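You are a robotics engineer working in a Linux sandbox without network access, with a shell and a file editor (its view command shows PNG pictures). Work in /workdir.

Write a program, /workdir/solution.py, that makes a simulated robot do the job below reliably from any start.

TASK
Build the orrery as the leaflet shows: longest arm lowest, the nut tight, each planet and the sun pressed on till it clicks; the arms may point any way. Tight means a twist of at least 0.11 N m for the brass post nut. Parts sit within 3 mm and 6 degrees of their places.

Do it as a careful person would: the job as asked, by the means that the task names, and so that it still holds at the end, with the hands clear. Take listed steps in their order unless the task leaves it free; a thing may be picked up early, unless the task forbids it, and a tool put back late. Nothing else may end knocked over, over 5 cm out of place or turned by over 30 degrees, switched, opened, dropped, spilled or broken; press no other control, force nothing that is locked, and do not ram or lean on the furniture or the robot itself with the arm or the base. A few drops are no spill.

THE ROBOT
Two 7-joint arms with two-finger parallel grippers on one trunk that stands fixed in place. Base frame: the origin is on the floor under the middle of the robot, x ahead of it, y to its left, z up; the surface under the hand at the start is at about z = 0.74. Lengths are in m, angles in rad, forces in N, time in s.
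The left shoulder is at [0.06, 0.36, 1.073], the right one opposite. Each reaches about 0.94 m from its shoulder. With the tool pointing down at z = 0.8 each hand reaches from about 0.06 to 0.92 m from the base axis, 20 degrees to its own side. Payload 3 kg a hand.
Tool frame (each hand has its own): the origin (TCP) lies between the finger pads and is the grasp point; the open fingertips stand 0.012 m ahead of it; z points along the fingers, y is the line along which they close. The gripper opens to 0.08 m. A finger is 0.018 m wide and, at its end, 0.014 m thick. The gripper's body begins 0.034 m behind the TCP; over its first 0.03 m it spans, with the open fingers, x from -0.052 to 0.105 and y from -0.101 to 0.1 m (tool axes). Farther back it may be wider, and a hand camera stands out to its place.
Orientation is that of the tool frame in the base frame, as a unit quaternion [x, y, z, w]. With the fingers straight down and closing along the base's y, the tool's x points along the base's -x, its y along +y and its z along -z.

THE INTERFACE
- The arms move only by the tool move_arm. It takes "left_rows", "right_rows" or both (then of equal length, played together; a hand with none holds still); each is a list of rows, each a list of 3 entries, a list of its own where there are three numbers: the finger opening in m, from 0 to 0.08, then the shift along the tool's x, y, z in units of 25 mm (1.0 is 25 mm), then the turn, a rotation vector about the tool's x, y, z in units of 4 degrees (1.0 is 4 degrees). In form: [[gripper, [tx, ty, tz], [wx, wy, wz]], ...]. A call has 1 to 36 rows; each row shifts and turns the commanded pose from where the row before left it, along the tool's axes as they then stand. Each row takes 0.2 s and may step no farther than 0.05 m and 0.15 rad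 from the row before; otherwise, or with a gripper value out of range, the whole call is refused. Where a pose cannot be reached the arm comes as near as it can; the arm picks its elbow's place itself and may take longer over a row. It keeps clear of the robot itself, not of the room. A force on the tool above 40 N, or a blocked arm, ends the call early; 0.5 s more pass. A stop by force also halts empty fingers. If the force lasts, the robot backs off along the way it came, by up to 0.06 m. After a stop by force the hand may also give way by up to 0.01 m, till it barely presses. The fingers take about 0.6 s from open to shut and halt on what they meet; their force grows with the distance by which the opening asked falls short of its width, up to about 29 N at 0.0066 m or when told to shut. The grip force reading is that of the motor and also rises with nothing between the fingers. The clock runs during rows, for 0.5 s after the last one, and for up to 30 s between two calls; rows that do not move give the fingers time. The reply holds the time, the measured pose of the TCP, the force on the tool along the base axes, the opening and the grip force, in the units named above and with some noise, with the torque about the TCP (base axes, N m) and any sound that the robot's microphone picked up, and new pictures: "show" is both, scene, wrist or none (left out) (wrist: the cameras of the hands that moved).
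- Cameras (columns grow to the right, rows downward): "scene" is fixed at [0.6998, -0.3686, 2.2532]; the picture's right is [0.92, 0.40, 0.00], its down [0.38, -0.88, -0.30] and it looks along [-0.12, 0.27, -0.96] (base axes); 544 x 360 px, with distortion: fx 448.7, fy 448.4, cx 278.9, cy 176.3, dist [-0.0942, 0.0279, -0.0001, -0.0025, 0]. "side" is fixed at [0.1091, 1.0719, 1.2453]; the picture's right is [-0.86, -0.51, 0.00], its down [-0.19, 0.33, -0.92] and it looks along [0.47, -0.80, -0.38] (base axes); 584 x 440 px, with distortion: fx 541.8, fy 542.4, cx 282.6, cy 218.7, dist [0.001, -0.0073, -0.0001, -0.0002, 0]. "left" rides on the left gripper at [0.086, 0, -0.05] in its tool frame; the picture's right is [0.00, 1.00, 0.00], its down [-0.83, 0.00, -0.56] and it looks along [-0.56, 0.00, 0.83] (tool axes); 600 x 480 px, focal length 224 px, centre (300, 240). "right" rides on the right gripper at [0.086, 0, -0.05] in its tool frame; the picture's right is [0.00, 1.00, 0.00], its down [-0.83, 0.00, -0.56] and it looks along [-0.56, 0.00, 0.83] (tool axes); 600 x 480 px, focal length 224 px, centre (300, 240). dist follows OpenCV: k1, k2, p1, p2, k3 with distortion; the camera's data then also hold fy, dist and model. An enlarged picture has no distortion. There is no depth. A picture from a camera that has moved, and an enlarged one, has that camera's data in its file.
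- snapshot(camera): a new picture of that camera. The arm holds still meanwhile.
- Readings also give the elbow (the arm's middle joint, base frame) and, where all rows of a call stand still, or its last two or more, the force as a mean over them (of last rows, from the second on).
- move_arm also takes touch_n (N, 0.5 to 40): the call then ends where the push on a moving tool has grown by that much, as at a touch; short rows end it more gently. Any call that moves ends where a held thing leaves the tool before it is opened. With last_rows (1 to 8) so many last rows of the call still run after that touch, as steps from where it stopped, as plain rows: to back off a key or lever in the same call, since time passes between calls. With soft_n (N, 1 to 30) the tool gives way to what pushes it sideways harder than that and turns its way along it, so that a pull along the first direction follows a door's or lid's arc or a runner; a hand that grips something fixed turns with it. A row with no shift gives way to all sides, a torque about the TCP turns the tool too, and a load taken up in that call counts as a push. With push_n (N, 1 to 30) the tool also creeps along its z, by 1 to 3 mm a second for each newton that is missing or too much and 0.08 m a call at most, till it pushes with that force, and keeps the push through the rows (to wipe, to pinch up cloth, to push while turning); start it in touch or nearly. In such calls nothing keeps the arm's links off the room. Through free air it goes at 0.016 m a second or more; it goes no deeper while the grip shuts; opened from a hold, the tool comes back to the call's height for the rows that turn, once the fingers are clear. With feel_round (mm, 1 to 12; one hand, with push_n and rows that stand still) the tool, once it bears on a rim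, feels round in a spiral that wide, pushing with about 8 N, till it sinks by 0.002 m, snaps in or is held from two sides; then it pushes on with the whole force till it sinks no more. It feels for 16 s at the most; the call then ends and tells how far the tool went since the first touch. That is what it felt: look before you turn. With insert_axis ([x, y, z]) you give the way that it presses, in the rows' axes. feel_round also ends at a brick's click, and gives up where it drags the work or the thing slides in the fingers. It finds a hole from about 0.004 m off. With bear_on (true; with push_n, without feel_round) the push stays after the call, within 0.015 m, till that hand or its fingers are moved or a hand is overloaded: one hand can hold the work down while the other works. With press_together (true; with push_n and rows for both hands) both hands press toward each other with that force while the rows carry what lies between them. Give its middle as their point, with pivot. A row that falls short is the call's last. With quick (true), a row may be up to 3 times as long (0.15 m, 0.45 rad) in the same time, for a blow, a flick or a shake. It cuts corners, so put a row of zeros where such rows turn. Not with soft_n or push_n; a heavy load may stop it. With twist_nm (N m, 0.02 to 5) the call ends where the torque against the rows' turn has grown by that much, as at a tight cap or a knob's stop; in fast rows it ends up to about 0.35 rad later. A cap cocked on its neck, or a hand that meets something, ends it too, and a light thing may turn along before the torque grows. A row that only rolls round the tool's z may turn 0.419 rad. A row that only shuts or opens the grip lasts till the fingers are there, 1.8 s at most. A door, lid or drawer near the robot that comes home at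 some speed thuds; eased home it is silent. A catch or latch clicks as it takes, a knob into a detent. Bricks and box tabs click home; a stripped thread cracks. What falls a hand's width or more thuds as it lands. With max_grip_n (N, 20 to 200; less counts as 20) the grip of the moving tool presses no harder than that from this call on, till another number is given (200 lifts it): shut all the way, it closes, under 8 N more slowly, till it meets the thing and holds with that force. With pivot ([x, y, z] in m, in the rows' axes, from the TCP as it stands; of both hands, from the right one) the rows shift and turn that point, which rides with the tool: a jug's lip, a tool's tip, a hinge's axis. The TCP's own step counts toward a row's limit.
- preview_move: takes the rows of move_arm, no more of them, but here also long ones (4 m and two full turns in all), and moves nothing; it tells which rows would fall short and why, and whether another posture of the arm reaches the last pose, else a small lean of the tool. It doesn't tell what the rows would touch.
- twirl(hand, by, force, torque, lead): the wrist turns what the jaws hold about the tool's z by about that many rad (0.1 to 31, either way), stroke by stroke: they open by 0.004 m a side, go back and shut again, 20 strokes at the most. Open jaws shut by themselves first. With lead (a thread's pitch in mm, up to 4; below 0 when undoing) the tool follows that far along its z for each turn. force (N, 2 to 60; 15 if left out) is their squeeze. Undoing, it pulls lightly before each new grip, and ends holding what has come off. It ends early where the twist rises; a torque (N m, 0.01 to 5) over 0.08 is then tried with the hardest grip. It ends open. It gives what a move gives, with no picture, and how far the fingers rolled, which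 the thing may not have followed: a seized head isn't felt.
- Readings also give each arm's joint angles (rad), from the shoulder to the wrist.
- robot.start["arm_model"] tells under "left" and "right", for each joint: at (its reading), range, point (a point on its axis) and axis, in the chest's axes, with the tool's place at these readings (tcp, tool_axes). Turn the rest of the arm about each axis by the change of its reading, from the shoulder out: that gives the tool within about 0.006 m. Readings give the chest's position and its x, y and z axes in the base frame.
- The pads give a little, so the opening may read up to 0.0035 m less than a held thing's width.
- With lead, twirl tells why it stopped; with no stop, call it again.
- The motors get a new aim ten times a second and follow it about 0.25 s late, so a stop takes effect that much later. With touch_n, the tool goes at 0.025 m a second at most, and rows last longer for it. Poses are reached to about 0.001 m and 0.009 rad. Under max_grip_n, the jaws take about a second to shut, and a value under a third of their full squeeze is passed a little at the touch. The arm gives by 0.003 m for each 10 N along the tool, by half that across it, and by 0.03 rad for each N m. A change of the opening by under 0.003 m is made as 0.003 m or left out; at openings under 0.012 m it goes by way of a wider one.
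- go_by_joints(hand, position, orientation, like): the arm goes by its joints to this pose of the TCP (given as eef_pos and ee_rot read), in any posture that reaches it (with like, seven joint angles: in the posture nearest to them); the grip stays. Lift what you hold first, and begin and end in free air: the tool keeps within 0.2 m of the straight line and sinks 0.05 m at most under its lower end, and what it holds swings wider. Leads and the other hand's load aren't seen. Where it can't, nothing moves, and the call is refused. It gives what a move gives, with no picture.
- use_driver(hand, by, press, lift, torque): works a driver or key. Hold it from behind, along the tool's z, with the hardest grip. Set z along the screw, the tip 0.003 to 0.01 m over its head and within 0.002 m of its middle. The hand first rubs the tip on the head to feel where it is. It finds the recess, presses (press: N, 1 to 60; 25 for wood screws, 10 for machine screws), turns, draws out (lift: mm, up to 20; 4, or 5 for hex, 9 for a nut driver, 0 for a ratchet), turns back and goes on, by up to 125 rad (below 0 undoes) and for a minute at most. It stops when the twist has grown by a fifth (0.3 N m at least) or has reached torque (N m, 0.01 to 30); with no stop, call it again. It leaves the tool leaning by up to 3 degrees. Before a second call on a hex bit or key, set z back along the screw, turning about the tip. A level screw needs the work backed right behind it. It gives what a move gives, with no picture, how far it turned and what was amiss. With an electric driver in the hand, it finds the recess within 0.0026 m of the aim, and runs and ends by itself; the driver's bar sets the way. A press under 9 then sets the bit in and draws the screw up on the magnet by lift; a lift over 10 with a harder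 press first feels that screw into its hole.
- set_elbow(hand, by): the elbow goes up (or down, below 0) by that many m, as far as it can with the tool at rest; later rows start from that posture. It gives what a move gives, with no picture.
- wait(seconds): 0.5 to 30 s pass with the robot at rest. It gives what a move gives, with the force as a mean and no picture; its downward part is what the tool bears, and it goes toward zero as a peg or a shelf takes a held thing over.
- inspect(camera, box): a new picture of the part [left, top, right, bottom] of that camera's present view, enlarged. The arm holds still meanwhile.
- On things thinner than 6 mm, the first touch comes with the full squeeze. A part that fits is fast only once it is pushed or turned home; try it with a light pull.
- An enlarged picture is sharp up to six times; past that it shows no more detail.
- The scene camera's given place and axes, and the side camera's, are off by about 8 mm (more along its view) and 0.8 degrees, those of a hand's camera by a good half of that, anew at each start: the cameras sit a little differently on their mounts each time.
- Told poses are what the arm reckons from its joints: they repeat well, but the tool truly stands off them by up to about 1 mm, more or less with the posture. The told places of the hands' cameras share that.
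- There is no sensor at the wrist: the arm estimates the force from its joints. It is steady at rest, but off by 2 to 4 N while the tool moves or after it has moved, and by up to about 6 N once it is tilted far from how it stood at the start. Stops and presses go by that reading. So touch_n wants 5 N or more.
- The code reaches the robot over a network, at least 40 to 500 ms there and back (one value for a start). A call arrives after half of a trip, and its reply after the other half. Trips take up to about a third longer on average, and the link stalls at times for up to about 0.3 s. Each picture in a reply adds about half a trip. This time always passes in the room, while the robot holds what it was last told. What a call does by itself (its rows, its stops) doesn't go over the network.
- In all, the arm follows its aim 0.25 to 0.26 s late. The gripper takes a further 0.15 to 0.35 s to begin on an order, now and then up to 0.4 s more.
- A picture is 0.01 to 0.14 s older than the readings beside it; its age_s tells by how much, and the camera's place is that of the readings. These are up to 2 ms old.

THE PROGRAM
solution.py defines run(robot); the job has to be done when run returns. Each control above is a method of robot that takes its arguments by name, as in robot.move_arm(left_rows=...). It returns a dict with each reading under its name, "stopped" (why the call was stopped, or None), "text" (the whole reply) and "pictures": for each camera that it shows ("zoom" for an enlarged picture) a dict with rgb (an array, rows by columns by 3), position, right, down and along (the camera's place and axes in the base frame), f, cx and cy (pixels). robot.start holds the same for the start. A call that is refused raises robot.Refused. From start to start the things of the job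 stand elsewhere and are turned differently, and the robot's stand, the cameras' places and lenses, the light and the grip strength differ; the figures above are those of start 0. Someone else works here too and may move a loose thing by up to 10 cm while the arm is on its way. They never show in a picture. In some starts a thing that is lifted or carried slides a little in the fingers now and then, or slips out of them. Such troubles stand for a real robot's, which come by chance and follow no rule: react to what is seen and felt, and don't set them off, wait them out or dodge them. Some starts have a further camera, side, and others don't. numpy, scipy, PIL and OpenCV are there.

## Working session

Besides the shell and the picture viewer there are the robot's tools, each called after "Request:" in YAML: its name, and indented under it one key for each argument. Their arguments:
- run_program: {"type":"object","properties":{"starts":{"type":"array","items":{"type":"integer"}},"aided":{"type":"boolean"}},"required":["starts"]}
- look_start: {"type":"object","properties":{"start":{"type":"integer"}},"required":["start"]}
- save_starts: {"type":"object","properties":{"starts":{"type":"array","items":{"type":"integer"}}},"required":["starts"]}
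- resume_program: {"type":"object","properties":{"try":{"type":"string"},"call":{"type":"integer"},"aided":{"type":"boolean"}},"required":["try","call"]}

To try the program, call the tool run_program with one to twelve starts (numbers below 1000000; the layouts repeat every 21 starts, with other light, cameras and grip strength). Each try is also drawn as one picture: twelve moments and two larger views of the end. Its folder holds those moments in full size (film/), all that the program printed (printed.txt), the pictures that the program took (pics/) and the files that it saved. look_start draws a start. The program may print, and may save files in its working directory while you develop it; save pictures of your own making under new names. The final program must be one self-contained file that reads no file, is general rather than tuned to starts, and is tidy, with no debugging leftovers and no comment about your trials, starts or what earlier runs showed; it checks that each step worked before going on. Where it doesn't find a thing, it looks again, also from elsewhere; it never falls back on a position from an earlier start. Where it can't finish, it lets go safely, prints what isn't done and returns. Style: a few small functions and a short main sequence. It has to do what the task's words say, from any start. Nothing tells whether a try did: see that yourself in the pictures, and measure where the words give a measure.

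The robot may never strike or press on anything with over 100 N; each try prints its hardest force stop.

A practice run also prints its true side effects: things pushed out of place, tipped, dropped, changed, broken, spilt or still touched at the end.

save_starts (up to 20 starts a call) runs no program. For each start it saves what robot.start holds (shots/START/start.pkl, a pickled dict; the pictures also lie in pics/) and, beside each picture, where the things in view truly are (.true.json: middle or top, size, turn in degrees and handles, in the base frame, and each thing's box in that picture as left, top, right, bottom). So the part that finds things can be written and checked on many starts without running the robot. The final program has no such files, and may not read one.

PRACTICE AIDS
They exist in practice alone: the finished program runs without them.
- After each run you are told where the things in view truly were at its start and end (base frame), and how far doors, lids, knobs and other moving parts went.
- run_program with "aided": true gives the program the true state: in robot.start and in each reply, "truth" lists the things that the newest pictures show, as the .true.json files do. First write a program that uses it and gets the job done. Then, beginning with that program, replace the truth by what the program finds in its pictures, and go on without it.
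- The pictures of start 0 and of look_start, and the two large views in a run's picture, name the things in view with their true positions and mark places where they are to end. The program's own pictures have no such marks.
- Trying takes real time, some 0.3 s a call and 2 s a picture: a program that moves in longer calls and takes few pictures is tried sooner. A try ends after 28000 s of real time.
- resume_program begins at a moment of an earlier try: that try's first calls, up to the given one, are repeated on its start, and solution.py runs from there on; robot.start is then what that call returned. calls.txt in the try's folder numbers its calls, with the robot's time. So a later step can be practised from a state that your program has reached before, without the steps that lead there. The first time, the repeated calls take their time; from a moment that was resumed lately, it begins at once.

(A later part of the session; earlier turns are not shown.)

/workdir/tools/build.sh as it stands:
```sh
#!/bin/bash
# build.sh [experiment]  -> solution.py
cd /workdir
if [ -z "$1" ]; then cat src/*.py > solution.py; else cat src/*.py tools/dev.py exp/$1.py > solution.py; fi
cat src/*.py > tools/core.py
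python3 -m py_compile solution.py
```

```bash
cd /workdir && cat src/70_steps.py
```

```text
# ---------------------------------------------------------------- taking and setting down

def pick(world, hand, part, goal, opening):
    """Comes down over the part, takes it, draws it from under the arms if need be, and lifts it."""
    width, slide = pinched(part, goal[None], opening)[0], way_out(world, part)
    hand.other.park()
    hand.grip(opening)
    hand.travel(shifted(goal, HOVER * UP))
    hand.move(goal, touch_n=9)
    if place(hand.pose)[2] < place(goal)[2] + 0.003:
        hand.grip(0)
    if not max(width - 0.007, 0.002) < hand.width < width + 0.004:
        hand.grip(opening)
        hand.move(shifted(goal, HOVER * UP))
        raise Failed(f"the fingers did not get the {part.name}")
    grasp = inv(hand.pose) @ part.pose
    hand.held, hand.grasp, part.clicked = part, shifted(grasp, -place(inv(hand.pose) @ goal) * [0, 1, 0]), False
    on_post = norm(place(part.pose)[:2] - place(world.stand.pose)[:2]) < 0.008
    rise = max(HOVER, on_post * (TABLE_Z + POST_HEIGHT + 0.01 - place(part.pose)[2]))
    for step in [SKIM * UP, slide] * int(slide.any()) + [rise * UP]:
        if hand.move(shifted(hand.aim, step), touch_n=12):
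            hand.move(shifted(hand.aim, (place(goal) - place(hand.aim)) * UP), touch_n=9)
            hand.let_go()
            raise Failed(f"the {part.name} is caught")


def poise(hand, start):
    """Comes down to the start of a stroke with shut fingers; tells whether it got there."""
    hand.other.park()
    hand.grip(0)
    hand.travel(shifted(start, HOVER * UP))
    return not hand.move(start, touch_n=9)


def nudge(world, part):
    """Pushes a part on the table a little way into the open."""
    plan = place(part.pose)[2] < TABLE_Z + 0.04 and plan_nudge(world, part)
    if not plan:
        raise NoWay(f"no hand gets at the {part.name}")
    hand, start, end = plan
    if poise(hand, start):
        hand.move(end, 0.015, touch_n=9)
        hand.move(start, 0.04)
    hand.move(shifted(start, HOVER * UP))
    part.pose = shifted(part.pose, 0.015 * unit(place(end) - place(start)))


def swivel(world, arm, by):
    """Pushes an arm round the post by so many degrees, and those above it go along; tells whether there was a way to."""
    plan = plan_swivel(world, arm, by)
    if plan:
        hand, arc = plan
        if poise(hand, arc[0]):
            hand.play(arc[1:], touch_n=9)
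            hand.move(world.round_post(-np.sign(by) * np.degrees(0.006 / socket_top(arm)[0])) @ hand.aim, 0.02)
            for part in world.riders(arm):
                part.pose = world.round_post(by) @ part.pose
        hand.move(shifted(hand.aim, HOVER * UP), 0.05)
        review(world)
    return bool(plan)


def uncover(world, part):
    """Swivels the fan of arms off a part that lies under it or close by, farther after setbacks; tells whether it did."""
    lowest = world.parts[ORDER[0]]
    way = carried(inv(lowest.pose), place(part.pose))
    side, apart = np.copysign(1, way[1]), abs(heading(way))
    if not lowest.fitted or norm(way[:2]) > 0.27 or apart > 110:
        return False
    wishes = [wish for wish in (80 + 20 * min(world.setbacks // 2, 2), 80, 65, 50, -60) if apart + 12 < abs(wish)]
    return any(swivel(world, lowest, side * (apart - wish)) for wish in dict.fromkeys(wishes))


def align(world):
    """Swivels back the arms that have turned away from where both hands get at them."""
    for arm in (world.parts[name] for name in ORDER[:len(PLANETS)] if world.parts[name].fitted):
        for _ in range(3):
            off = heading((inv(arm.pose) @ world.seat(arm))[:3, 0])
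            if abs(off) < (20 if world.setbacks < 2 else 8) or not any(swivel(world, arm, by) for by in (off, off / 2)):
                break


def fetch(world, part, plans):
    """Finds the part and picks it up so that one of the plans works; gives the hand."""
    for _ in range(4):
        find(world, part)
        choice = choose_pick(world, part, plans)
        if choice:
            pick(world, choice[0], part, *choice[1:])
            return choice[0]
        if not uncover(world, part):
            nudge(world, part)
    raise NoWay(f"no hand can pick up the {part.name}")


def lay_down(world, hand):
    """Sets the held part down on a free spot."""
    hand.other.park()
    plan = plan_rest(world, hand, hand.held, hand.grasp)
    if not plan:
        raise NoWay(f"there is no place to set the {hand.held.name} down")
    hand.travel(shifted(plan[0], HOVER * UP))
    hand.move(plan[0], touch_n=9)
    hand.let_go()


def clear_site(world):
    """Moves aside the loose parts that the parts to come would shut in or knock against."""
    for part in (world.parts[name] for name in ORDER):
        ghosts, built = world.ghosts(part), [thing for thing in world.things() if thing.fitted or thing.name not in ORDER]
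        if part.fitted or part.pose is None or not ghosts:
            continue
        gap = gaps_at(shifted(part.pose, np.arange(0, 0.13, 0.005)[:, None] * UP), part.beads, ghosts, 0.12).min()
        if gap < 0.008 or gap < 0.12 and not picks(world, part, built + ghosts):
            with suppress(NoWay):
                lay_down(world, fetch(world, part, [plan_rest]))
                find(world, part)


# ---------------------------------------------------------------- putting together

def show_hole(world, hand):
    """Looks at the held sun from three sides till its hole is seen; if it is not, it lies under a finger."""
    sun = hand.held
    for yaw, pitch in ((0, None), (90, -90), (-90, 0)):
        if pitch is not None:
            x, y, z, turned = grid([0.2, 0.12], [0.2, 0.1, 0.3], [0.2, 0.25, 0.3], [0, 15, -15])
            spots = np.column_stack([world.corner[0] + x, hand.sign * y, TABLE_Z + z])
            hand.other.park()
            hand.travel_to_one(hand.roomy(pose(spots, tool(hand.sign * yaw + turned, pitch + 0 * z))))
            hand.other.face(place(sun.pose), 10, 0.17, yaw=90 * hand.sign)
        T = find_hole(sun, (hand if pitch is None else hand.other).look(place(sun.pose), 0.08))
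        if T is not None:
            hand.grasp = pose(place(hand.grasp), axes(inv(hand.pose) @ T))
            return
    hand.grasp = pose(place(hand.grasp), spin(90, [1, 0, 0]))


def find_held(part, views, others):
    """The held part's pose: about as it was thought to be, unless one turned in the fingers fits clearly better."""
    if part.kind == "planet":
        midway = shifted(part.pose, -place(inv(views[0].tool) @ part.pose)[1] * views[0].tool[:3, 1])
        return find_peg(part.at(midway), views, others, held=True)[0]
    grip, evidence = handle(part)[0], Evidence(part, views, others)
    swings = [spin(np.arange(-180, 180, 6) * (part.kind != "sun"), views[0].tool[:3, 1])]
    swings += [spin(np.arange(-15, 15, 0.7), part.pose[:3, 1])] * (part.kind == "arm")
    seeds = [pose(carried(part.pose, grip) - R @ axes(part.pose) @ grip, R @ axes(part.pose)) for R in swings]
    fits = []
    for T, bonus in ((part.pose, 0.05), (best_fit(part, views, evidence, [part.pose[None], *seeds], grip, others)[0], 0)):
        T = locate(Patch(part.at(T), np.zeros(3), spread=(2, 2, 2)), views, others, 2)
        T, mark = polish(Patch(part.at(T), grip), views, evidence, others, 0.001)
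        fits.append((mark + bonus, T))
    return max(fits, key=lambda fit: fit[0])[1]


def find_both(world, part, base, views, others):
    """Finds the held part and what it goes onto, making the cameras agree on the clearer one; gives the latter's match."""
    if base.thing is not world.stand:
        match = register(base, views, others + [part], world.anchor)
        part.pose = find_held(part, views, others + [base.thing])
        return match
    part.pose = find_held(part, views, others + [base.thing])
    register(Patch(part, np.zeros(3), 0.05, (2, 2, 2, 0.5, 0.5, 0.5)), views, others + [base.thing], part.pose)
    base.thing.pose = locate(replace(base, thing=base.thing.at(world.anchor)), views, others + [part], 1)
    return refine([base], views, others + [part], 0.0005)[1]


def watch(world, hand, afresh=False):
    """Measures the held part and what it goes onto with both hands' cameras, afresh or from what they last showed."""
    part, joint, doubt = hand.held, world.joint(hand.held), 1 if afresh else 0.4
    mouth = carried(joint.seat, joint.tip + joint.depth * UP)
    middle = (carried(joint.base.pose, mouth) + carried(part.pose, joint.tip)) / 2
    views = [eye.look(middle, 0.045 + max(2 * handle(part)[1], 0.03)) for eye in (hand, hand.other)]
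    part.pose, others, told = views[0].tool @ hand.grasp, world.covers(part, joint.base), views[1].eye
    spread = [2, 2, 2, 2, 2, 0.1] if part.kind in ("planet", "ring") else [2.5, 2.5, 1.8, 0.1, 0.1, 0.1]
    base = Patch(joint.base, mouth, 0.06, doubt * np.array(spread))
    held = Patch(part, handle(part)[0], spread=[2 * doubt ** 2] * 6)
    if not afresh:
        views[1].eye = told + world.skew
        joint.base.pose = locate(base, views, others + [part])
    elif find_both(world, part, base, views, others) < world.eased(0.37):
        raise Failed(f"the {joint.base.name} is not where it was")
    for slack in (0.001, 0.0005):
        (part.pose, joint.base.pose), match = refine([held, base], views, others + [part, joint.base], slack, 0.001 * doubt ** 2)
    hand.grasp, world.skew = inv(views[0].tool) @ part.pose, views[1].eye - told
    if match < world.eased(0.48):
        raise Failed(f"the {part.name} cannot be made out in the fingers")


def offset(world, part):
    """The part's seat, turned as the part is; how far its leading point is from its place, and how far it leans."""
    seat, tip = world.seat(part), world.joint(part).tip
    seat = pose(place(seat), swing(axis(part.pose), axis(seat)) @ axes(part.pose))
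    return seat, carried(inv(seat), carried(part.pose, tip)) - tip, angle(axis(part.pose), axis(seat))


def line_up(world, hand, bias=np.zeros(3)):
    """Brings the held part to just over what it goes onto; gives the tool's pose with the part on its seat.

    It comes from above and from one side each time, so that the joints' friction always acts alike."""
    part, depth = hand.held, world.joint(hand.held).depth
    aside = 0.002 * unit(np.cross(place(hand.pose) - hand.linkage.points[0], UP))
    for k in range(8):
        seat, miss, lean = offset(world, part)
        if norm((miss - bias)[:2]) < 0.0003 + 0.00006 * k and lean < 2 + 0.3 * k and miss[2] < depth + 0.005:
            return shifted(hand.aim, -miss[2] * axis(seat))
        aim = bias + 0.35 * (miss - bias) * [1, 1, 0] * (k > 0 and norm((miss - bias)[:2]) < 0.0012)
        high, low = (seat @ pose(aim + (depth + gap) * UP) @ inv(part.pose) @ hand.aim for gap in (0.011, 0.0022))
        things = [thing for thing in hand.obstacles() if thing is not world.joint(part).base]
        if lean > 25 or hand.check(np.array([high, low]), hand.width, things)[1].min() < -0.002:
            raise NoWay(f"the {part.name} has turned too far in the fingers")
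        hand.move(shifted(high, aside), 0.04)
        hand.move(low, 0.012)
        watch(world, hand, afresh=k == 4)
    raise Failed(f"the {part.name} cannot be lined up")


def lower(world, hand, height):
    """Lowers the held part to that height over its seat and sees that it got there; gives the tool's pose on the seat."""
    part = hand.held
    for bias in np.array([[0.5, 0, 0], [1, 0, 0], [0.3, 0.6, 0], [0.3, -0.6, 0]]) / 1000:
        home = line_up(world, hand, bias * (part.kind == "arm"))
        over, goal = hand.aim, shifted(home, height * UP)
        hand.move(goal, 0.015, touch_n=9)
        watch(world, hand, afresh=True)
        if abs(offset(world, part)[1][2] - height) < 0.003 and place(hand.pose)[2] < place(goal)[2] + 0.002:
            return home
        hand.move(shifted(over, 0.006 * UP), 0.03)
        watch(world, hand, afresh=True)
    raise Failed(f"the {part.name} does not slide on")


def slide_on(world, hand):
    """Slides an arm down the post, first past the shoulder below the thread, where its hub may catch."""
    home = lower(world, hand, world.joint(hand.held).depth - (POST_HEIGHT - SHOULDER_HEIGHT) - 0.008)
    hand.move(shifted(home, -0.008 * socket_top(hand.held)[0] * UP), touch_n=10)


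def set_on(world, hand):
    """Lowers the nut onto the start of the thread, or the ring to just over Saturn's flange."""
    lower(world, hand, 0.008 if hand.held.kind == "nut" else 0.001)


def press_on(world, hand):
    """Presses the sun or a planet on till it clicks, giving way to the side; harder after each setback."""
    part, home = hand.held, line_up(world, hand)
    up, rest, world.told = axis(world.seat(part)), hand.force, ""
    most = min(26 + 3 * world.setbacks, 32)
    for height in np.arange(world.joint(part).depth, -0.02, -0.0015):
        hand.move(shifted(home, height * up), 0.012)
        part.clicked, push = "snap" in world.told, (hand.force - rest) @ up
        if part.clicked:
            return hand.move(home, 0.02)
        if push > most:
            break
        home = shifted(home, 0.0001 * (hand.force - rest - push * up) * (push > 4))
    raise Failed(f"the {part.name} did not click")


def face_rod(world, helper, arm, hold):
    """Brings the helper's open fingers before the arm's rod; gives the pose in which they are round it."""
    within = inv(arm.pose) @ hold
    helper.grip(ROD_OPENING)
    helper.travel(shifted(hold, -RETREAT * axis(hold)))
    measure_arm(world, arm, [helper.look(carried(arm.pose, socket_top(arm) - 0.03 * UP), 0.13)], 12)
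    return arm.pose @ within


def steady(world, hand, hold):
    """Lines the planet up, then has the other hand take its arm by the rod, so that it cannot give way."""
    helper = hand.other
    line_up(world, hand)
    for back in (0.02, 0):
        helper.move(shifted(hold, -back * axis(hold)), 0.03)
    helper.grip(0)
    if not 0.002 < helper.width < 0.012:
        raise Failed(f"the fingers did not get the {hand.held.name} arm")
    watch(world, hand)


def put_on(world, hand, goal, hold):
    """Carries the held part to the orrery and puts it on, while the other hand watches or steadies the arm."""
    part, joint, helper = hand.held, world.joint(hand.held), hand.other
    above = shifted(goal, (joint.depth + LEAD_IN) * UP)
    if hold is None:
        helper.park()
        hand.travel(above)
        helper.travel_to_one(watchpoints(world, hand, part, goal, world.things()))
    else:
        hand.park()
        hold = face_rod(world, helper, joint.base, hold)
        hand.travel(above)
    try:
        world.anchor = joint.base.pose
        watch(world, hand, afresh=True)
        if hold is not None:
            steady(world, hand, hold)
        {"arm": slide_on, "nut": set_on, "ring": set_on}.get(part.kind, press_on)(world, hand)
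        hand.let_go()
    except Failed:
        hand.move(shifted(hand.aim, (place(above) - place(hand.aim))[2] * UP), 0.03)
        raise
    finally:
        if hold is not None and norm(place(helper.aim) - place(hold)) < 0.03:
            helper.let_go()


def tighten(world, nut):
    """Takes the nut from straight above and turns it down till it is tight."""
    point = carried(nut.pose, (NUT_HEIGHT - 0.002) * UP)
    poses, opening = pose(point, tool(YAWS)), handle(nut)[1] + 0.008
    options = [(gap + 0.001 * world.jitter(1)[0] - 0.002 * abs(q[6]), hand, T) for hand in world.hands
               for T, q, gap in zip(poses, *hand.check_way(poses, HOVER * UP, opening, world.things(), 0.001)) if gap > 0.001]
    if not options:
        raise NoWay("no hand gets at the nut")
    _, hand, goal = max(options, key=lambda option: option[0])
    hand.other.park()
    hand.grip(opening)
    hand.travel(shifted(goal, 0.035 * UP))
    top = Patch(nut, NUT_HEIGHT * UP, spread=(2, 2, 0.1, 0.5, 0.5, 0.1))
    (nut.pose,), _ = refine([top], [hand.look(point, 0.08)], world.covers(nut), 0.003)
    goal = pose(carried(nut.pose, (NUT_HEIGHT - 0.002) * UP), axes(goal))
    hand.move(shifted(goal, 0.02 * UP), 0.04)
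    hand.move(goal, 0.015, touch_n=9)
    tight = 0
    for _ in range(6):
        if tight < 2:
            world.told = ""
            hand.call("twirl", hand=hand.side, by=20, force=20, torque=TORQUE, lead=1.5)
            tight += "rose to the torque" in world.told
    hand.aim = hand.pose
    hand.grip(opening)
    hand.move(shifted(hand.aim, HOVER * UP), 0.05)
    if tight < 2:
        raise Failed("the nut did not come tight")


def height_over_seat(world, part):
    """Looks from two sides how high the part stands over its seat; infinite where it is not there or not in line."""
    joint = world.joint(part)
    views = two_looks(world, carried(world.seat(part), part.bounds.centre), 2 * norm(part.bounds.half) + 0.06, 25, 35)
    others = world.covers(part, joint.base)
    if part.kind in ("planet", "ring"):
        base = Patch(joint.base, place(joint.seat), 0.06, (2, 2, 2, 2, 2, 0.1))
        joint.base.pose = locate(base, views, others + [part.at(world.seat(part))])
        (joint.base.pose,), _ = refine([base], views, others + [part.at(world.seat(part))], 0.0005)
    turns = spin(np.arange(-45, 46, 1.5)) @ spin(2, [0, 1, 0]) if part.kind == "arm" else np.eye(3)[None]
    rises = np.arange(0, joint.depth + 0.002, 0.002)[:, None, None] * UP
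    seeds, evidence = world.seat(part) @ pose(rises, turns).reshape(-1, 4, 4), Evidence(part, views)
    count = 1 if part.kind == "planet" else None
    patch = Patch(part.at(seeds[evidence.score(seeds, count).argmax()]), np.zeros(3), spread=(1.5, 1.5, 2, 2, 2, 2))
    patch.thing.pose = locate(patch, views, others + [joint.base])
    for slack in (0.003 * (part.kind == "arm"), 0):
        (patch.thing.pose,), match = refine([patch], views, others + [joint.base], slack)
    mark = 0.5 * match + 0.7 * evidence.score(patch.thing.pose[None], count)[0] + 0.2 * part.clicked
    if mark < LIKELY:
        return np.inf
    part.pose = patch.thing.pose
    _, miss, lean = offset(world, part)
    return miss[2] if part.clicked or norm(miss[:2]) < 0.004 and lean < (5 if part.kind == "ring" else 10) else np.inf


def seated(world, part):
    """Looks whether a part that was let go at the orrery is in its place; the nut is turned tight first."""
    if part.pose is None or norm(place(part.pose) - place(world.seat(part))) > 0.15 or place(part.pose)[2] < TABLE_Z + 0.03:
        return False
    review(world)
    height = height_over_seat(world, part)
    if height == np.inf and part.clicked:
        world.note(f"the {part.name} has clicked but is not seen in its place")
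        review(world)
        height = height_over_seat(world, part)
    if part.kind == "nut" and height < 0.0105:
        tighten(world, part)
        review(world)
        if not 0.002 > height_over_seat(world, part):
            raise Failed("the nut is not down on the post")
        return True
    return height < (0.0035 if part.kind == "arm" or part.clicked else 0.0022 if part.kind == "ring" else 0.001)
```

```bash
cd /workdir && cat src/60_planning.py
```

```text
# ---------------------------------------------------------------- planning

def handle(part):
    """Where the fingers take a part, in its own frame, and how wide it is there."""
    if part.kind == "arm":
        return part.solids[-1].centre, 2 * part.solids[-1].half[0]
    return 0.021 * UP * (part.kind == "nut"), 2 * part.bounds.half[0]


def handles(part):
    """The handle, then the other places at which a nut or an arm can be taken; each with whether that is end to end."""
    point, width = handle(part)
    others = [(height * UP, width, False) for height in (0.011, 0.03, 0.002) if part.kind == "nut"]
    if part.kind == "arm":
        others = [(point - down * UP, 0.006, False) for down in np.arange(0.018, point[2] - 0.014, 0.014)]
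        others.append((part.solids[0].centre, HUB_HEIGHT, True))
    return [(point, width, False), *others]


def pinched(part, poses, opening):
    """How wide the part is in the path of the closing fingers, in each of the tool's poses."""
    beads = part.beads[norm(carried(part.pose, part.beads[:, :3]) - place(poses[0]), axis=1) < 0.05]
    x, y, z, r = np.moveaxis(beads_at(inv(poses) @ part.pose, beads), -1, 0)
    met = (abs(x) < 0.009 + 0.7 * r) & (z < 0.0116 + 0.7 * r) & (abs(y) - r < opening / 2)
    return 2 * ((abs(y) + r) * met).max(-1)


def grips(world, part, point, width, endwise, opening, fine):
    """Tool poses in which the fingers can close on that point of the part without scraping the floor, and their costs."""
    centre, bar, pole = carried(part.pose, point), part.pose[:3, 0], axis(part.pose)
    yaws, pitches, rolls = grid(np.arange(0, 360, 5 if fine else 15), np.arange(-63, 46, 9) if fine else np.arange(-33, 34, 11),
                                [0, -9, 9] if fine and part.kind in ("planet", "sun") else [0])
    R = tool(yaws + heading(pole if abs(pole[2]) < 0.7 else bar), pitches) @ spin(rolls, [1, 0, 0])
    if part.kind not in ("planet", "sun"):
        along = (R[..., 1] @ pole)[:, None] * pole
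        square = unit(along if endwise else R[..., 1] - along)
        R = (swing(R[..., 1], square) @ R)[angle(R[..., 1], square) < 14.5]
    k, aside = grid(np.arange(len(R)), np.linspace(-0.006, 0.006, 7) if fine else [0])
    R, centres = R[k], centre + aside[:, None] * R[k, :, 0]
    across = np.linspace(width / 2, opening / 2 + 0.016, 4)
    tips = carried(pose(centres, R), np.column_stack(grid([-0.009, 0.009], [*across, *-across], [0.0116])))
    lift = np.maximum((world.floor(tips) + 0.0013 - tips[..., 2]).max(1), 0.0025)
    poses = pose(centres + lift[:, None] * UP, R)
    (x, y, z), (beside, _, ahead) = (pole @ R).T, carried(inv(poses), centre).T
    costs = abs(np.degrees(np.arctan2(-x, -z)) - LEANS[part.kind]) / 20 + 6 * abs(y) + lift / 0.005 + abs(aside) / 0.002
    if part.kind == "arm":
        costs += (90 - abs(90 - angle(R[..., 1], bar))) / 15
    good = np.flatnonzero((abs(beside) < 0.007) & (ahead < (0.012 if part.kind == "ring" else 0.0105)))
    good = good[pinched(part, poses[good], opening) < width + 0.002] if len(good) else good
    return poses[good], costs[good] + 300 * norm(point - handle(part)[0])


def way_out(world, part):
    """The shortest slide that takes the part from under the arms on the post, nil as a rule; None if there is none."""
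    others = world.things(part)
    arms, rises = [t for t in others if t.kind == "arm" and t.fitted], np.arange(0.008, 0.13, 0.005)[:, None] * UP
    lengths, ways = grid([0.02, 0.04, 0.06, 0.09, 0.13], YAWS)
    for slide in [np.zeros(3), *lengths[:, None] * toward(ways)]:
        if gaps_at(shifted(part.pose, slide + rises), part.beads, arms).min() > 0.002 + 0.004 * slide.any():
            along = shifted(part.pose, np.linspace(0 * slide, slide, 26) + SKIM * UP)
            if not slide.any() or gaps_at(along, part.beads, others).min() > 0.0005:
                return slide
    return None


def picks(world, part, things, fine=False):
    """The ways to pick the part up from among the things, as hand, pose and opening; the best first."""
    found, others, slide = [], [thing for thing in things if thing is not part], way_out(world, part)
    if slide is None:
        return []
    for grip, (spare, penalty) in product(handles(part)[:None if fine else 1], [(0.016, 0), (0.009, 2)][fine:]):
        opening = grip[1] + spare
        poses, costs = grips(world, part, *grip, opening, fine)
        margin = gaps_at(shifted(poses, 0.005 * UP), gripper(opening).beads, others, 0.006)
        costs = costs + penalty + (0.006 - margin) / 0.001 + world.jitter(len(costs))
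        best = np.argsort(np.where(margin > 0, costs, np.inf))[:min(400, (margin > 0).sum())]
        for rank, hand in enumerate(world.nearest_hands(place(part.pose)) if len(best) else []):
            gaps = hand.check_way(poses[best], HOVER * UP, opening, things + hand.other.parked, 0.0003)[1]
            for start, way in ((SKIM * UP, slide), (SKIM * UP + slide, HOVER * UP)) * int(slide.any()):
                gaps = np.minimum(gaps, hand.check_way(shifted(poses[best], start), way, opening, others, 0.0003)[1])
            found += [(costs[k] + 0.3 * rank, hand, poses[k], opening) for k in best[gaps > 0.0003]]
    return [choice[1:] for choice in sorted(found, key=lambda choice: choice[0])]


def choose_pick(world, part, plans):
    """The best way to pick the part up that lets the first plan work, or else the next; None if there is none."""
    for fine in (False, True):
        choices = picks(world, part, world.things(), fine)
        for plan in plans:
            tried = set()
            for hand, T, opening in choices:
                grasp = inv(T) @ part.pose
                sort = hand, *np.round(6 * axes(grasp)[:, 0 if part.kind == "arm" else 2]), round(6 * grasp[0, 2])
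                if sort not in tried and len(tried) < 24 and plan(world, hand, part, grasp):
                    return hand, T, opening
                tried.add(sort)
    return None


def plan_stroke(world, part, way):
    """The hand and the first and last pose of the best stroke with which shut fingers push the part that way; else None."""
    others, middle, radius = world.things(part), carried(part.pose, part.solids[0].centre), part.solids[0].half[0]
    turned, pitches, lows, aside, back = grid(YAWS[::3], [-58, -44, -22, 0, 22, 44], [0.002, 0.011],
                                              [0, -0.006, 0.006], [0.019, 0.032])
    R = tool(heading(way) + turned, pitches)
    heights = world.floor(middle[None]) + lows + abs(R[:, 2]) @ [0.009, 0, 0.0116]
    middles = pose(middle * [1, 1, 0] + heights[:, None] * UP + aside[:, None] * np.cross(UP, unit(way)), R)
    starts, ends = shifted(middles, -(radius + back)[:, None] * unit(way)), shifted(middles, way - (radius + 0.012) * unit(way))
    costs = 100 * lows + 80 * abs(aside) + 20 * back + abs(pitches) / 40 + turned % 90 / 45 + world.jitter(len(R))
    costs[gaps_at(middles, gripper(0).beads, [part]) > -0.002] = np.inf
    for T in (starts, ends):
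        costs += 0.002 / np.maximum(gaps_at(T, gripper(0).beads, others + [part] * (T is starts)) - 0.001, 1e-9)
    for k, hand in product(np.array_split(np.argsort(costs)[:min((costs < 100).sum(), 90)], 3), world.nearest_hands(middle)):
        if len(k):
            gaps = np.minimum(hand.check_way(starts[k], HOVER * UP, 0, world.things() + hand.other.parked, 0.001)[1],
                              hand.check_way(ends[k], place(starts[k]) - place(ends[k]), 0, others, 0.001)[1])
            for best in k[gaps > 0.001]:
                return hand, starts[best], ends[best]
    return None


def plan_nudge(world, part):
    """The stroke that pushes the part farthest into the open, with the most ways to pick it up; None if there is none."""
    others, options = world.things(part), []
    fixed, radii = [thing for thing in others if thing.fitted or thing.name not in ORDER], np.array([0.015, 0.03, 0.06, 0.1])
    for way in toward(YAWS):
        path = shifted(part.pose, np.arange(0.005, 0.046, 0.005)[:, None] * way + 0.003 * UP)
        free = np.cumprod((gaps_at(path, part.beads, fixed) > -0.002) & (place(path)[:, 0] > world.corner[0] + 0.03)).sum()
        stroke = free > 2 and plan_stroke(world, part, 0.005 * free * way)
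        if stroke:
            funnel = np.column_stack([place(path[free - 1]) + radii[:, None] * UP, radii])[:, None]
            room, ways = (clearance(funnel, others, 0.0) / radii).sum(), picks(world, part.at(path[free - 1]), others)
            options.append((10 * room + min(len(ways), 30) + (1 + world.setbacks) * world.random.random(), stroke))
    return max(options, key=lambda option: option[0])[1] if options else None


def plan_swivel(world, arm, by):
    """The hand and the arc on which its shut fingers push an arm round the post by so many degrees; None if there is none."""
    moving, top, options = world.riders(arm), carried(arm.pose, socket_top(arm)), []
    pushed, fixed = [p for p in moving if p.name in arm.name], world.things(*moving)
    sweep, loose = world.round_post(np.linspace(0, by, 60)), [t for t in fixed if not t.fitted and t is not world.stand]
    if min(gaps_at(sweep @ part.pose, part.beads, loose).min() for part in moving) < 0.002:
        return None
    backs = -np.sign(by) * np.degrees(np.arange(0, 0.06, 0.001) / socket_top(arm)[0])
    for turned, pitch in product((0, 90, 180, -90), (0, 20, -20, 40, -40)):
        middle = pose(top + 0.004 * UP, tool(heading(arm.pose[:3, 0]) + turned, pitch))
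        gaps = gaps_at(world.round_post(backs) @ middle, gripper(0).beads, pushed)
        touch, start = backs[(gaps > 0).argmax()], backs[(gaps > 0.008).argmax()]
        arc, rest = world.round_post(np.linspace(start, by + touch, 30)) @ middle, [p for p in moving if p not in pushed]
        beside = gaps_at(world.round_post(touch)[None] @ middle, gripper(0).beads, rest)[0]
        for hand in world.hands if beside > 0.002 else []:
            q, gaps = hand.check_way(arc[::-4], HOVER * UP, 0, fixed + hand.other.parked, 0.002)
            gap = min(gaps.min(), beside, hand.check_way(arc[:1], HOVER * UP, 0, world.things(), 0.002)[1][0])
            if gap > 0.002 and abs(np.diff(q, axis=0)).max() < 0.8:
                options.append((0.01 / gap + abs(pitch) / 40 + 0.5 * (turned % 180 > 0) + world.jitter(1)[0], hand, arc))
    return min(options, key=lambda option: option[0])[1:] if options else None


def fouls(world, part, grasp):
    """Whether a fingertip would land on the socket's rim before the planet is home."""
    rim = world.joint(part).tip + PIN_LENGTH * UP + 0.0055 * toward(YAWS)
    return part.kind == "planet" and gripper(handle(part)[1] - 0.0015).at(inv(grasp)).gap(rim).min() < 0.0003


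def seatings(world, hand, part, grasp, things):
    """Tool poses that put the part on its seat, with their postures and costs."""
    turns = np.array([0, 5, -5, 10, -10, 18, -18]) if part.kind == "arm" else YAWS
    seats, opening = world.seat(part) @ pose(np.zeros(3), spin(turns)), handle(part)[1] + RELEASE
    goals, joint = seats @ inv(grasp), world.joint(part)
    way = (joint.depth + 0.025) * UP
    q, gaps = hand.check_way(goals, way, opening, things, 0.0015)
    gaps = np.minimum(gaps, hand.check_way(goals, -RETREAT * axis(goals), opening, things, 0.0015)[1])
    if part.kind == "arm":
        bar = part.beads[part.beads[:, 0] > 0.03]
        for rise in np.linspace(0.003 * UP, way, 12):
            gaps = np.minimum(gaps, gaps_at(shifted(seats, rise), bar, things))
    eyes, others = carried(goals, CAMERA_AT) + joint.depth * UP, [thing for thing in things if thing is not joint.base]
    hidden = sum(~in_sight(eyes, world.mouth(part) + aside, others) for aside in 0.008 * toward(YAWS[::4]))
    costs = 0.01 / np.maximum(gaps, 1e-4) + abs(turns) / 3 * (part.kind == "arm") + 0.5 * hidden + world.jitter(len(gaps))
    return goals[gaps > 0.0015], q[gaps > 0.0015], costs[gaps > 0.0015]


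def holds(world, helper, arm, things):
    """Tool poses in which the helper can take the arm by its rod, with their postures and costs; the best first."""
    yaws, pitches, depths = grid(YAWS, [-100, -90, -82, 35, 45], [0.024, 0.032])
    poses = pose(carried(arm.pose, socket_top(arm) - depths[:, None] * UP), swing(UP, axis(arm.pose)) @ tool(yaws, pitches))
    q, gaps = helper.check_way(poses, -RETREAT * axis(poses), ROD_OPENING, things, 0.002)
    others = [thing for thing in things if thing is not arm]
    margin = gaps_at(poses, gripper(ROD_OPENING).beads, others)
    costs = 0.01 / np.maximum(np.minimum(margin, 3 * gaps), 1e-4) + 0.5 * (pitches > 0) + world.jitter(len(gaps))
    order = [k for k in np.argsort(costs) if gaps[k] > 0.002]
    return list(zip(poses[order], q[order], costs[order]))


def watchpoints(world, hand, part, goal, besides):
    """Where the other hand can watch from, among these things, while the part comes down till the tool is at the goal."""
    way = shifted(goal, np.array([[0], [world.joint(part).depth + LEAD_IN]]) * UP)
    bodies = [thing for q in hand.linkage.solve(way)[0] for thing in hand.body(q, handle(part)[1] + RELEASE)]
    return hand.other.viewpoints(world.mouth(part), 25, 0.2, besides + bodies, unlike=carried(goal, CAMERA_AT))


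def plan_watched(world, hand, part, grasp):
    """The tool's best pose with the part on its seat that both hands' cameras can watch, and no hold; else None."""
    things = world.things(part)
    tip = carried(inv(pose(CAMERA_AT, CAMERA_AXES)) @ grasp, world.joint(part).tip)
    if fouls(world, part, grasp) or (abs(tip[:2]) > tip[2] * np.array([1.27, 0.95])).any():
        return None
    goals, q, costs = seatings(world, hand, part, grasp, things + hand.other.parked)
    for goal in goals[np.argsort(costs + abs(q - hand.joints).max(1) / 4)[:6]]:
        lifted = part.at(shifted(goal, (world.joint(part).depth + LEAD_IN) * UP) @ grasp)
        for _ in watchpoints(world, hand, part, goal, things + [lifted]):
            return goal, None
    return None


def plan_steadied(world, hand, part, grasp):
    """The best pair of a planet's seating and the other hand's hold on its arm, both cameras seeing the socket; else None."""
    if fouls(world, part, grasp):
        return None
    things, width, plans = world.things(part), handle(part)[1], []
    goals, _, costs = seatings(world, hand, part, grasp, things)
    mouth, eyes = world.mouth(part) + 0.004 * UP, carried(goals, CAMERA_AT) + 0.011 * UP
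    for hold, posture, cost in holds(world, hand.other, world.joint(part).base, things)[:30] if len(goals) else []:
        helper, (eye, near) = hand.other.body(posture, ROD_OPENING), carried(hold, [CAMERA_AT - RETREAT * UP, CAMERA_AT])
        helper.append(helper[1].at(hold @ pose(-RETREAT * UP)))
        gaps = hand.check_way(goals, 0.035 * UP, width + RELEASE, helper, 0.005)[1]
        for k in np.flatnonzero(gaps > 0.005):
            over, apart = shifted(goals[k], 0.011 * UP), abs(90 - angle(eye - mouth, eyes[k] - mouth))
            both = [*things, helper[-1], gripper(width).at(over), part.at(shifted(world.seat(part), 0.011 * UP))]
            *seen, seen_near = in_sight(np.array([eye, eyes[k], near]), mouth, both, 0.004)
            if apart < 55 and all(seen):
                plans.append((cost + costs[k] + 0.02 / gaps[k] + (apart / 35) ** 2 - 2 * seen_near, goals[k], hold))
        if len(plans) > 20:
            break
    return min(plans, key=lambda plan: plan[0])[1:] if plans else None


def fit_plans(part, attempt):
    """How the part may be put on: a planet with its arm steadied, later also without, the sooner the shorter that is."""
    if part.kind != "planet":
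        return [plan_watched]
    length = PLANETS[part.name][1]
    return [plan_steadied] + [plan_watched] * (attempt >= (0 if length < 0.05 else 1 if length < 0.1 else 4))


def free_spots(world, part):
    """Level places, within both hands' reach if may be, that lie far from all else and from the orrery to be."""
    spots = world.corner + np.column_stack(grid(np.arange(0.07, 0.37, 0.03), np.arange(0.2, 1.15, 0.03), [0]))
    spots[:, 2] = world.floor(spots)
    level = (world.floor(spots[:, None] + 0.035 * toward(YAWS)) == spots[:, 2:]).all(1) & ~world.under_arms(spots)
    things = [t for t in world.things() + world.ghosts() if t is not part and t.kind not in ("room", "tray")]
    things += [Thing("posts", "tray", tray.solids[1:], tray.pose) for tray in world.props[:2]]
    columns = spots[:, None] + np.arange(0.01, 0.17, 0.02)[:, None] * UP
    room = clearance(np.concatenate([columns, 0 * columns[..., :1]], 2), things, 0.12)
    costs = 0.2 / np.maximum(room, 1e-3) + 4 * np.maximum(abs(spots[:, 1]) - 0.2, 0) + world.jitter(len(room))
    return spots[level][np.argsort(costs[level])[:14]]


def plan_rest(world, hand, part, grasp):
    """A tool pose that sets the part down on a free spot, as upright as it can rest; None if there is none."""
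    pitches, opening = np.arange(-75, 61, 1.5), handle(part)[1] + RELEASE
    leans, load = pose(np.zeros(3), tool(0 * pitches, pitches)), beads_at(grasp, part.beads)
    part_low, hand_low = ((beads_at(leans, beads) @ [0, 0, 1, -1]).min(1) for beads in (load, gripper(opening).beads))
    height = np.maximum(0.0005 - part_low, 0.0025 - hand_low)
    ups, resting = axes(leans @ grasp)[:, 2, None], np.array([R[2] for R, _ in rests(part)])
    tilts = angle(resting, UP)
    off = angle(ups, resting) if part.kind == "arm" else abs(angle(ups, UP) - tilts)
    topples = (off > 4 + tilts / 8) & (part.kind == "arm")
    costs = (off + 0.3 * tilts + 500 * topples).min(1) + 1000 * (height + part_low > 0.005)
    things = world.things(part)
    spots = free_spots(world, part)
    for k in np.argsort(costs)[:24:4]:
        spot, yaws = grid(np.arange(len(spots)), YAWS)
        goals = pose(spots[spot] + height[k] * UP, tool(yaws, pitches[k] + 0 * yaws))
        q, gaps = hand.check_way(goals, HOVER * UP, opening, things + hand.other.parked, 0.0005)
        gaps = np.minimum(gaps, hand.check(shifted(goals, -RETREAT * axis(goals)), opening, things)[1])
        beads = beads_at(goals, load)
        level = np.ptp(world.floor(beads[..., :3]), axis=1) == 0
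        clear = clearance(beads + [0, 0, 0.008, 0], things + world.ghosts(), 0.008) > 0.006
        good = np.flatnonzero((gaps > 0.0005) & level & clear)
        if len(good) and costs[k] < 500:
            return goals[good[(spot / 3 + abs(q - hand.joints).max(1))[good].argmin()]], None
    return None
```

```bash
cd /workdir && cat tools/dev.py && cat tools/dry.py && cat tools/dry0.py
```

```text
# ================= development harness (not part of the final program)
import pickle, time as _time
np.set_printoptions(precision=4, suppress=True, linewidth=170)
class Budget(BaseException): pass
class Spy:
    def __init__(s, robot):
        s._r = robot; s.n = 0; s.limit = 1e9; s.pic = 0; s.start = robot.start; s.Refused = robot.Refused; s.truth = {t['name']: t for t in robot.start.get('truth') or []}; s.t = robot.start['t']; s.cpu = _time.process_time()
    def __getattr__(s, name):
        f = getattr(s._r, name)
        def call(**kw):
            cpu = _time.process_time() - s.cpu; cpu = f'cpu{cpu:.0f}' if cpu > 2 else ''
            s.n += 1
            if s.n > s.limit: raise Budget()
            try: r = f(**kw)
            except s.Refused as e: print(f'#{s.n} REFUSED', name, e, np.round(kw.get('position', 0), 3), np.round(kw.get('like', 0), 2)); raise
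            finally: s.cpu = _time.process_time()
            s.t = r.get('t', s.t); s.last = r
            for t in r.get('truth') or []: s.truth[t['name']] = t
            extra = [l for l in r['text'].split('\n') if not l.startswith(('t:', 'left_', 'right_', 'chest', 'left joints', 'right joints', 'truth', 'stops so far')) and 'times; it has' not in l and l.strip()]
            opts = {k: v for k, v in kw.items() if k not in ('hand', 'position', 'orientation', 'like', 'left_rows', 'right_rows')}
            if name in ('inspect', 'snapshot'):
                s.pic += 1; print(f'#{s.n} pic{s.pic}', kw['camera'], cpu, extra or '')
            elif 'left_eef_pos' in r:
                h = kw.get('hand') or ('left' if 'left_rows' in kw else 'right'); R = Rotation.from_quat(r[h + '_ee_rot']).as_matrix()
                yp = f"y{heading(np.cross(R[:, 1], UP)):.0f} p{np.degrees(np.arctan2(-R[2, 0], -R[2, 2])):.0f}"
                print(f'#{s.n} t={s.t:.0f}', h[0].upper(), name[:4], opts or '', r[h + '_eef_pos'], yp, 'F', np.round(r[h + '_contact_force']).astype(int).tolist(), 'w', r[h + '_gripper_width'], cpu, extra or '')
            else: print(f'#{s.n}', name, opts, extra)
            return r
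        return call
    def true(s, name):
        return next(t for n, t in s.truth.items() if name in n)
def quiet(): print(' ' * 2100)
def run(robot):
    try: go(Spy(robot))
    except (Failed, robot.Refused, Budget) as e: print('FAILED', repr(e))
    except Exception:
        import traceback; print('CRASH', traceback.format_exc()[-900:])
    finally: quiet()
"""dry.py RUN... : plans and travels each step of a finished run with the Fake robot (no pictures)"""
from fk import *
import core
def dry(run):
    w0=world(run,pic=None,verbose=False); states=w0.d['states']; out=[]
    for call in sorted(states):
        w=world(run,call,verbose=False); part=next((w.parts[n] for n in ORDER if not w.parts[n].fitted),None)
        if part is None or part.pose is None: continue
        t=time.process_time(); stage='pick'; n0=w.robot.n
        try:
            plans=fit_plans(part,0); ch=choose_pick(w,part,plans+[plan_rest])
            if not ch: out.append(part.name+':NOPICK'); continue
            h,T,op=ch; h.grip(op); h.travel(shifted(T,HOVER*UP)); put(h,T,handle(part)[1]); h.held,h.grasp=part,inv(T)@part.pose; put(h,shifted(T,HOVER*UP))
            if part.kind=='sun': h.grasp=pose(place(h.grasp),spin(180,[1,0,0])@spin(20,[0,1,0]))
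            stage='plan'; plan=plans[0](w,h,part,h.grasp)
            if not plan:
                out.append(part.name+':relay'); stage='rest'; lay_down(w,h); continue
            goal,hold=plan; above=shifted(goal,(w.joint(part).depth+LEAD_IN)*UP)
            if hold is None:
                stage='above'; h.other.park(); h.travel(above); stage='watch'; h.other.travel_to_one(watchpoints(w,h,part,goal,w.things()))
            else:
                stage='park'; h.park(); stage='rod'; h.other.grip(ROD_OPENING); h.other.travel(shifted(hold,-RETREAT*axis(hold))); stage='above'; h.travel(above)
            put(h,goal); h.let_go(); stage='review'
            w.unseen=[Thing("unseen","unseen",[drum(-1,0.17,0.33)],w.stand.pose)]
            core.Hand.look=lambda s,p,span: type('V',(),dict(eye=carried(s.pose,CAMERA_AT)))
            look_at(w,carried(w.stand.pose,0.1*UP),0.54,90,0.3); w.unseen=[]; stage='two'
            v=two_looks(w,carried(w.seat(part),part.bounds.centre),2*norm(part.bounds.half)+0.06,25,35)
            out.append(f"{part.name[:3]}{'A'*(part.kind=='arm')} {w.robot.n-n0}c{'' if len(v)==2 else ' ONEVIEW'}")
        except Failed as e: out.append(f'{part.name}:FAIL@{stage} {e}')
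    print(run,' | '.join(out),flush=True)
for run in sys.argv[1:]: dry(run)
"""dry0.py RUN... : the moves of take_stock with the Fake robot"""
from fk import *
import core
core.Hand.look=lambda s,p,span: type('V',(),dict(eye=carried(s.pose,CAMERA_AT)))
for run in sys.argv[1:]:
    w0=world(run,pic=None,verbose=False); st=w0.d['states'][min(w0.d['states'])]; w=World(Fake(int(run.split('_')[1])%21)); stage='home'
    try:
        for h in w.hands: h.travel(h.home)
        w.corner=np.array(st['corner']); w.room=make_room(*w.corner[:2]); stage='survey'
        w.unseen.append(Thing("unseen", "unseen", [block([w.corner[0] + 0.43, -1, 0], [2, 2, 1.02])], np.eye(4)))
        n=len(survey(w,0.44)); stage='calib'
        for p,T in zip(w.props,st['props']): p.pose=T
        w.stand.pose=st['parts']['stand'][0]; dial=carried(w.stand.pose,DIAL_HEIGHT*UP)
        for h in w.hands:
            h.other.park()
            for yaw,el in ((60, 70), (0, 60), (-60, 45), (-110, 70), (-165, 80)): h.face(dial,el,0.29,yaw=yaw*h.sign)
        print(run,'ok',n,w.robot.n,end='; ',flush=True)
    except Failed as e: print(run,'FAIL',stage,e)
```

```bash
cd /workdir && tools/build.sh && cd tools && (time python3 dry0.py 64_61 64_48 64_87 56_10) 2>&1 | tail -5 && (time timeout 500 python3 dry.py 64_61 64_65) 2>&1 | tail -8
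```

```text
64_61 ok 12 48; 64_48 ok 12 49; 64_87 ok 12 50; 56_10 ok 12 48; 
real	0m8.944s
user	0m8.940s
sys	0m0.908s
64_61 nepA 24c | uraA 26c | satA 23c | jupA 19c | marA 19c | earA 20c | venA 25c | merA 22c | nut 22c | sun 22c | mar 27c | ear 24c | ven 28c | mercury:relay | neptune:relay | uranus:relay | sat 30c | jup 35c | rin 19c
64_65 nepA 19c | uraA 24c | satA 24c | jupA 26c | marA 21c | earA 23c | venA 28c | merA 24c | nut 22c | sun 20c | mar 30c | ear 24c | ven 28c | mercury:relay | nep 25c | ura 24c | sat 31c | jup 23c | rin 19c

real	2m31.094s
user	3m46.998s
sys	0m3.596s
```

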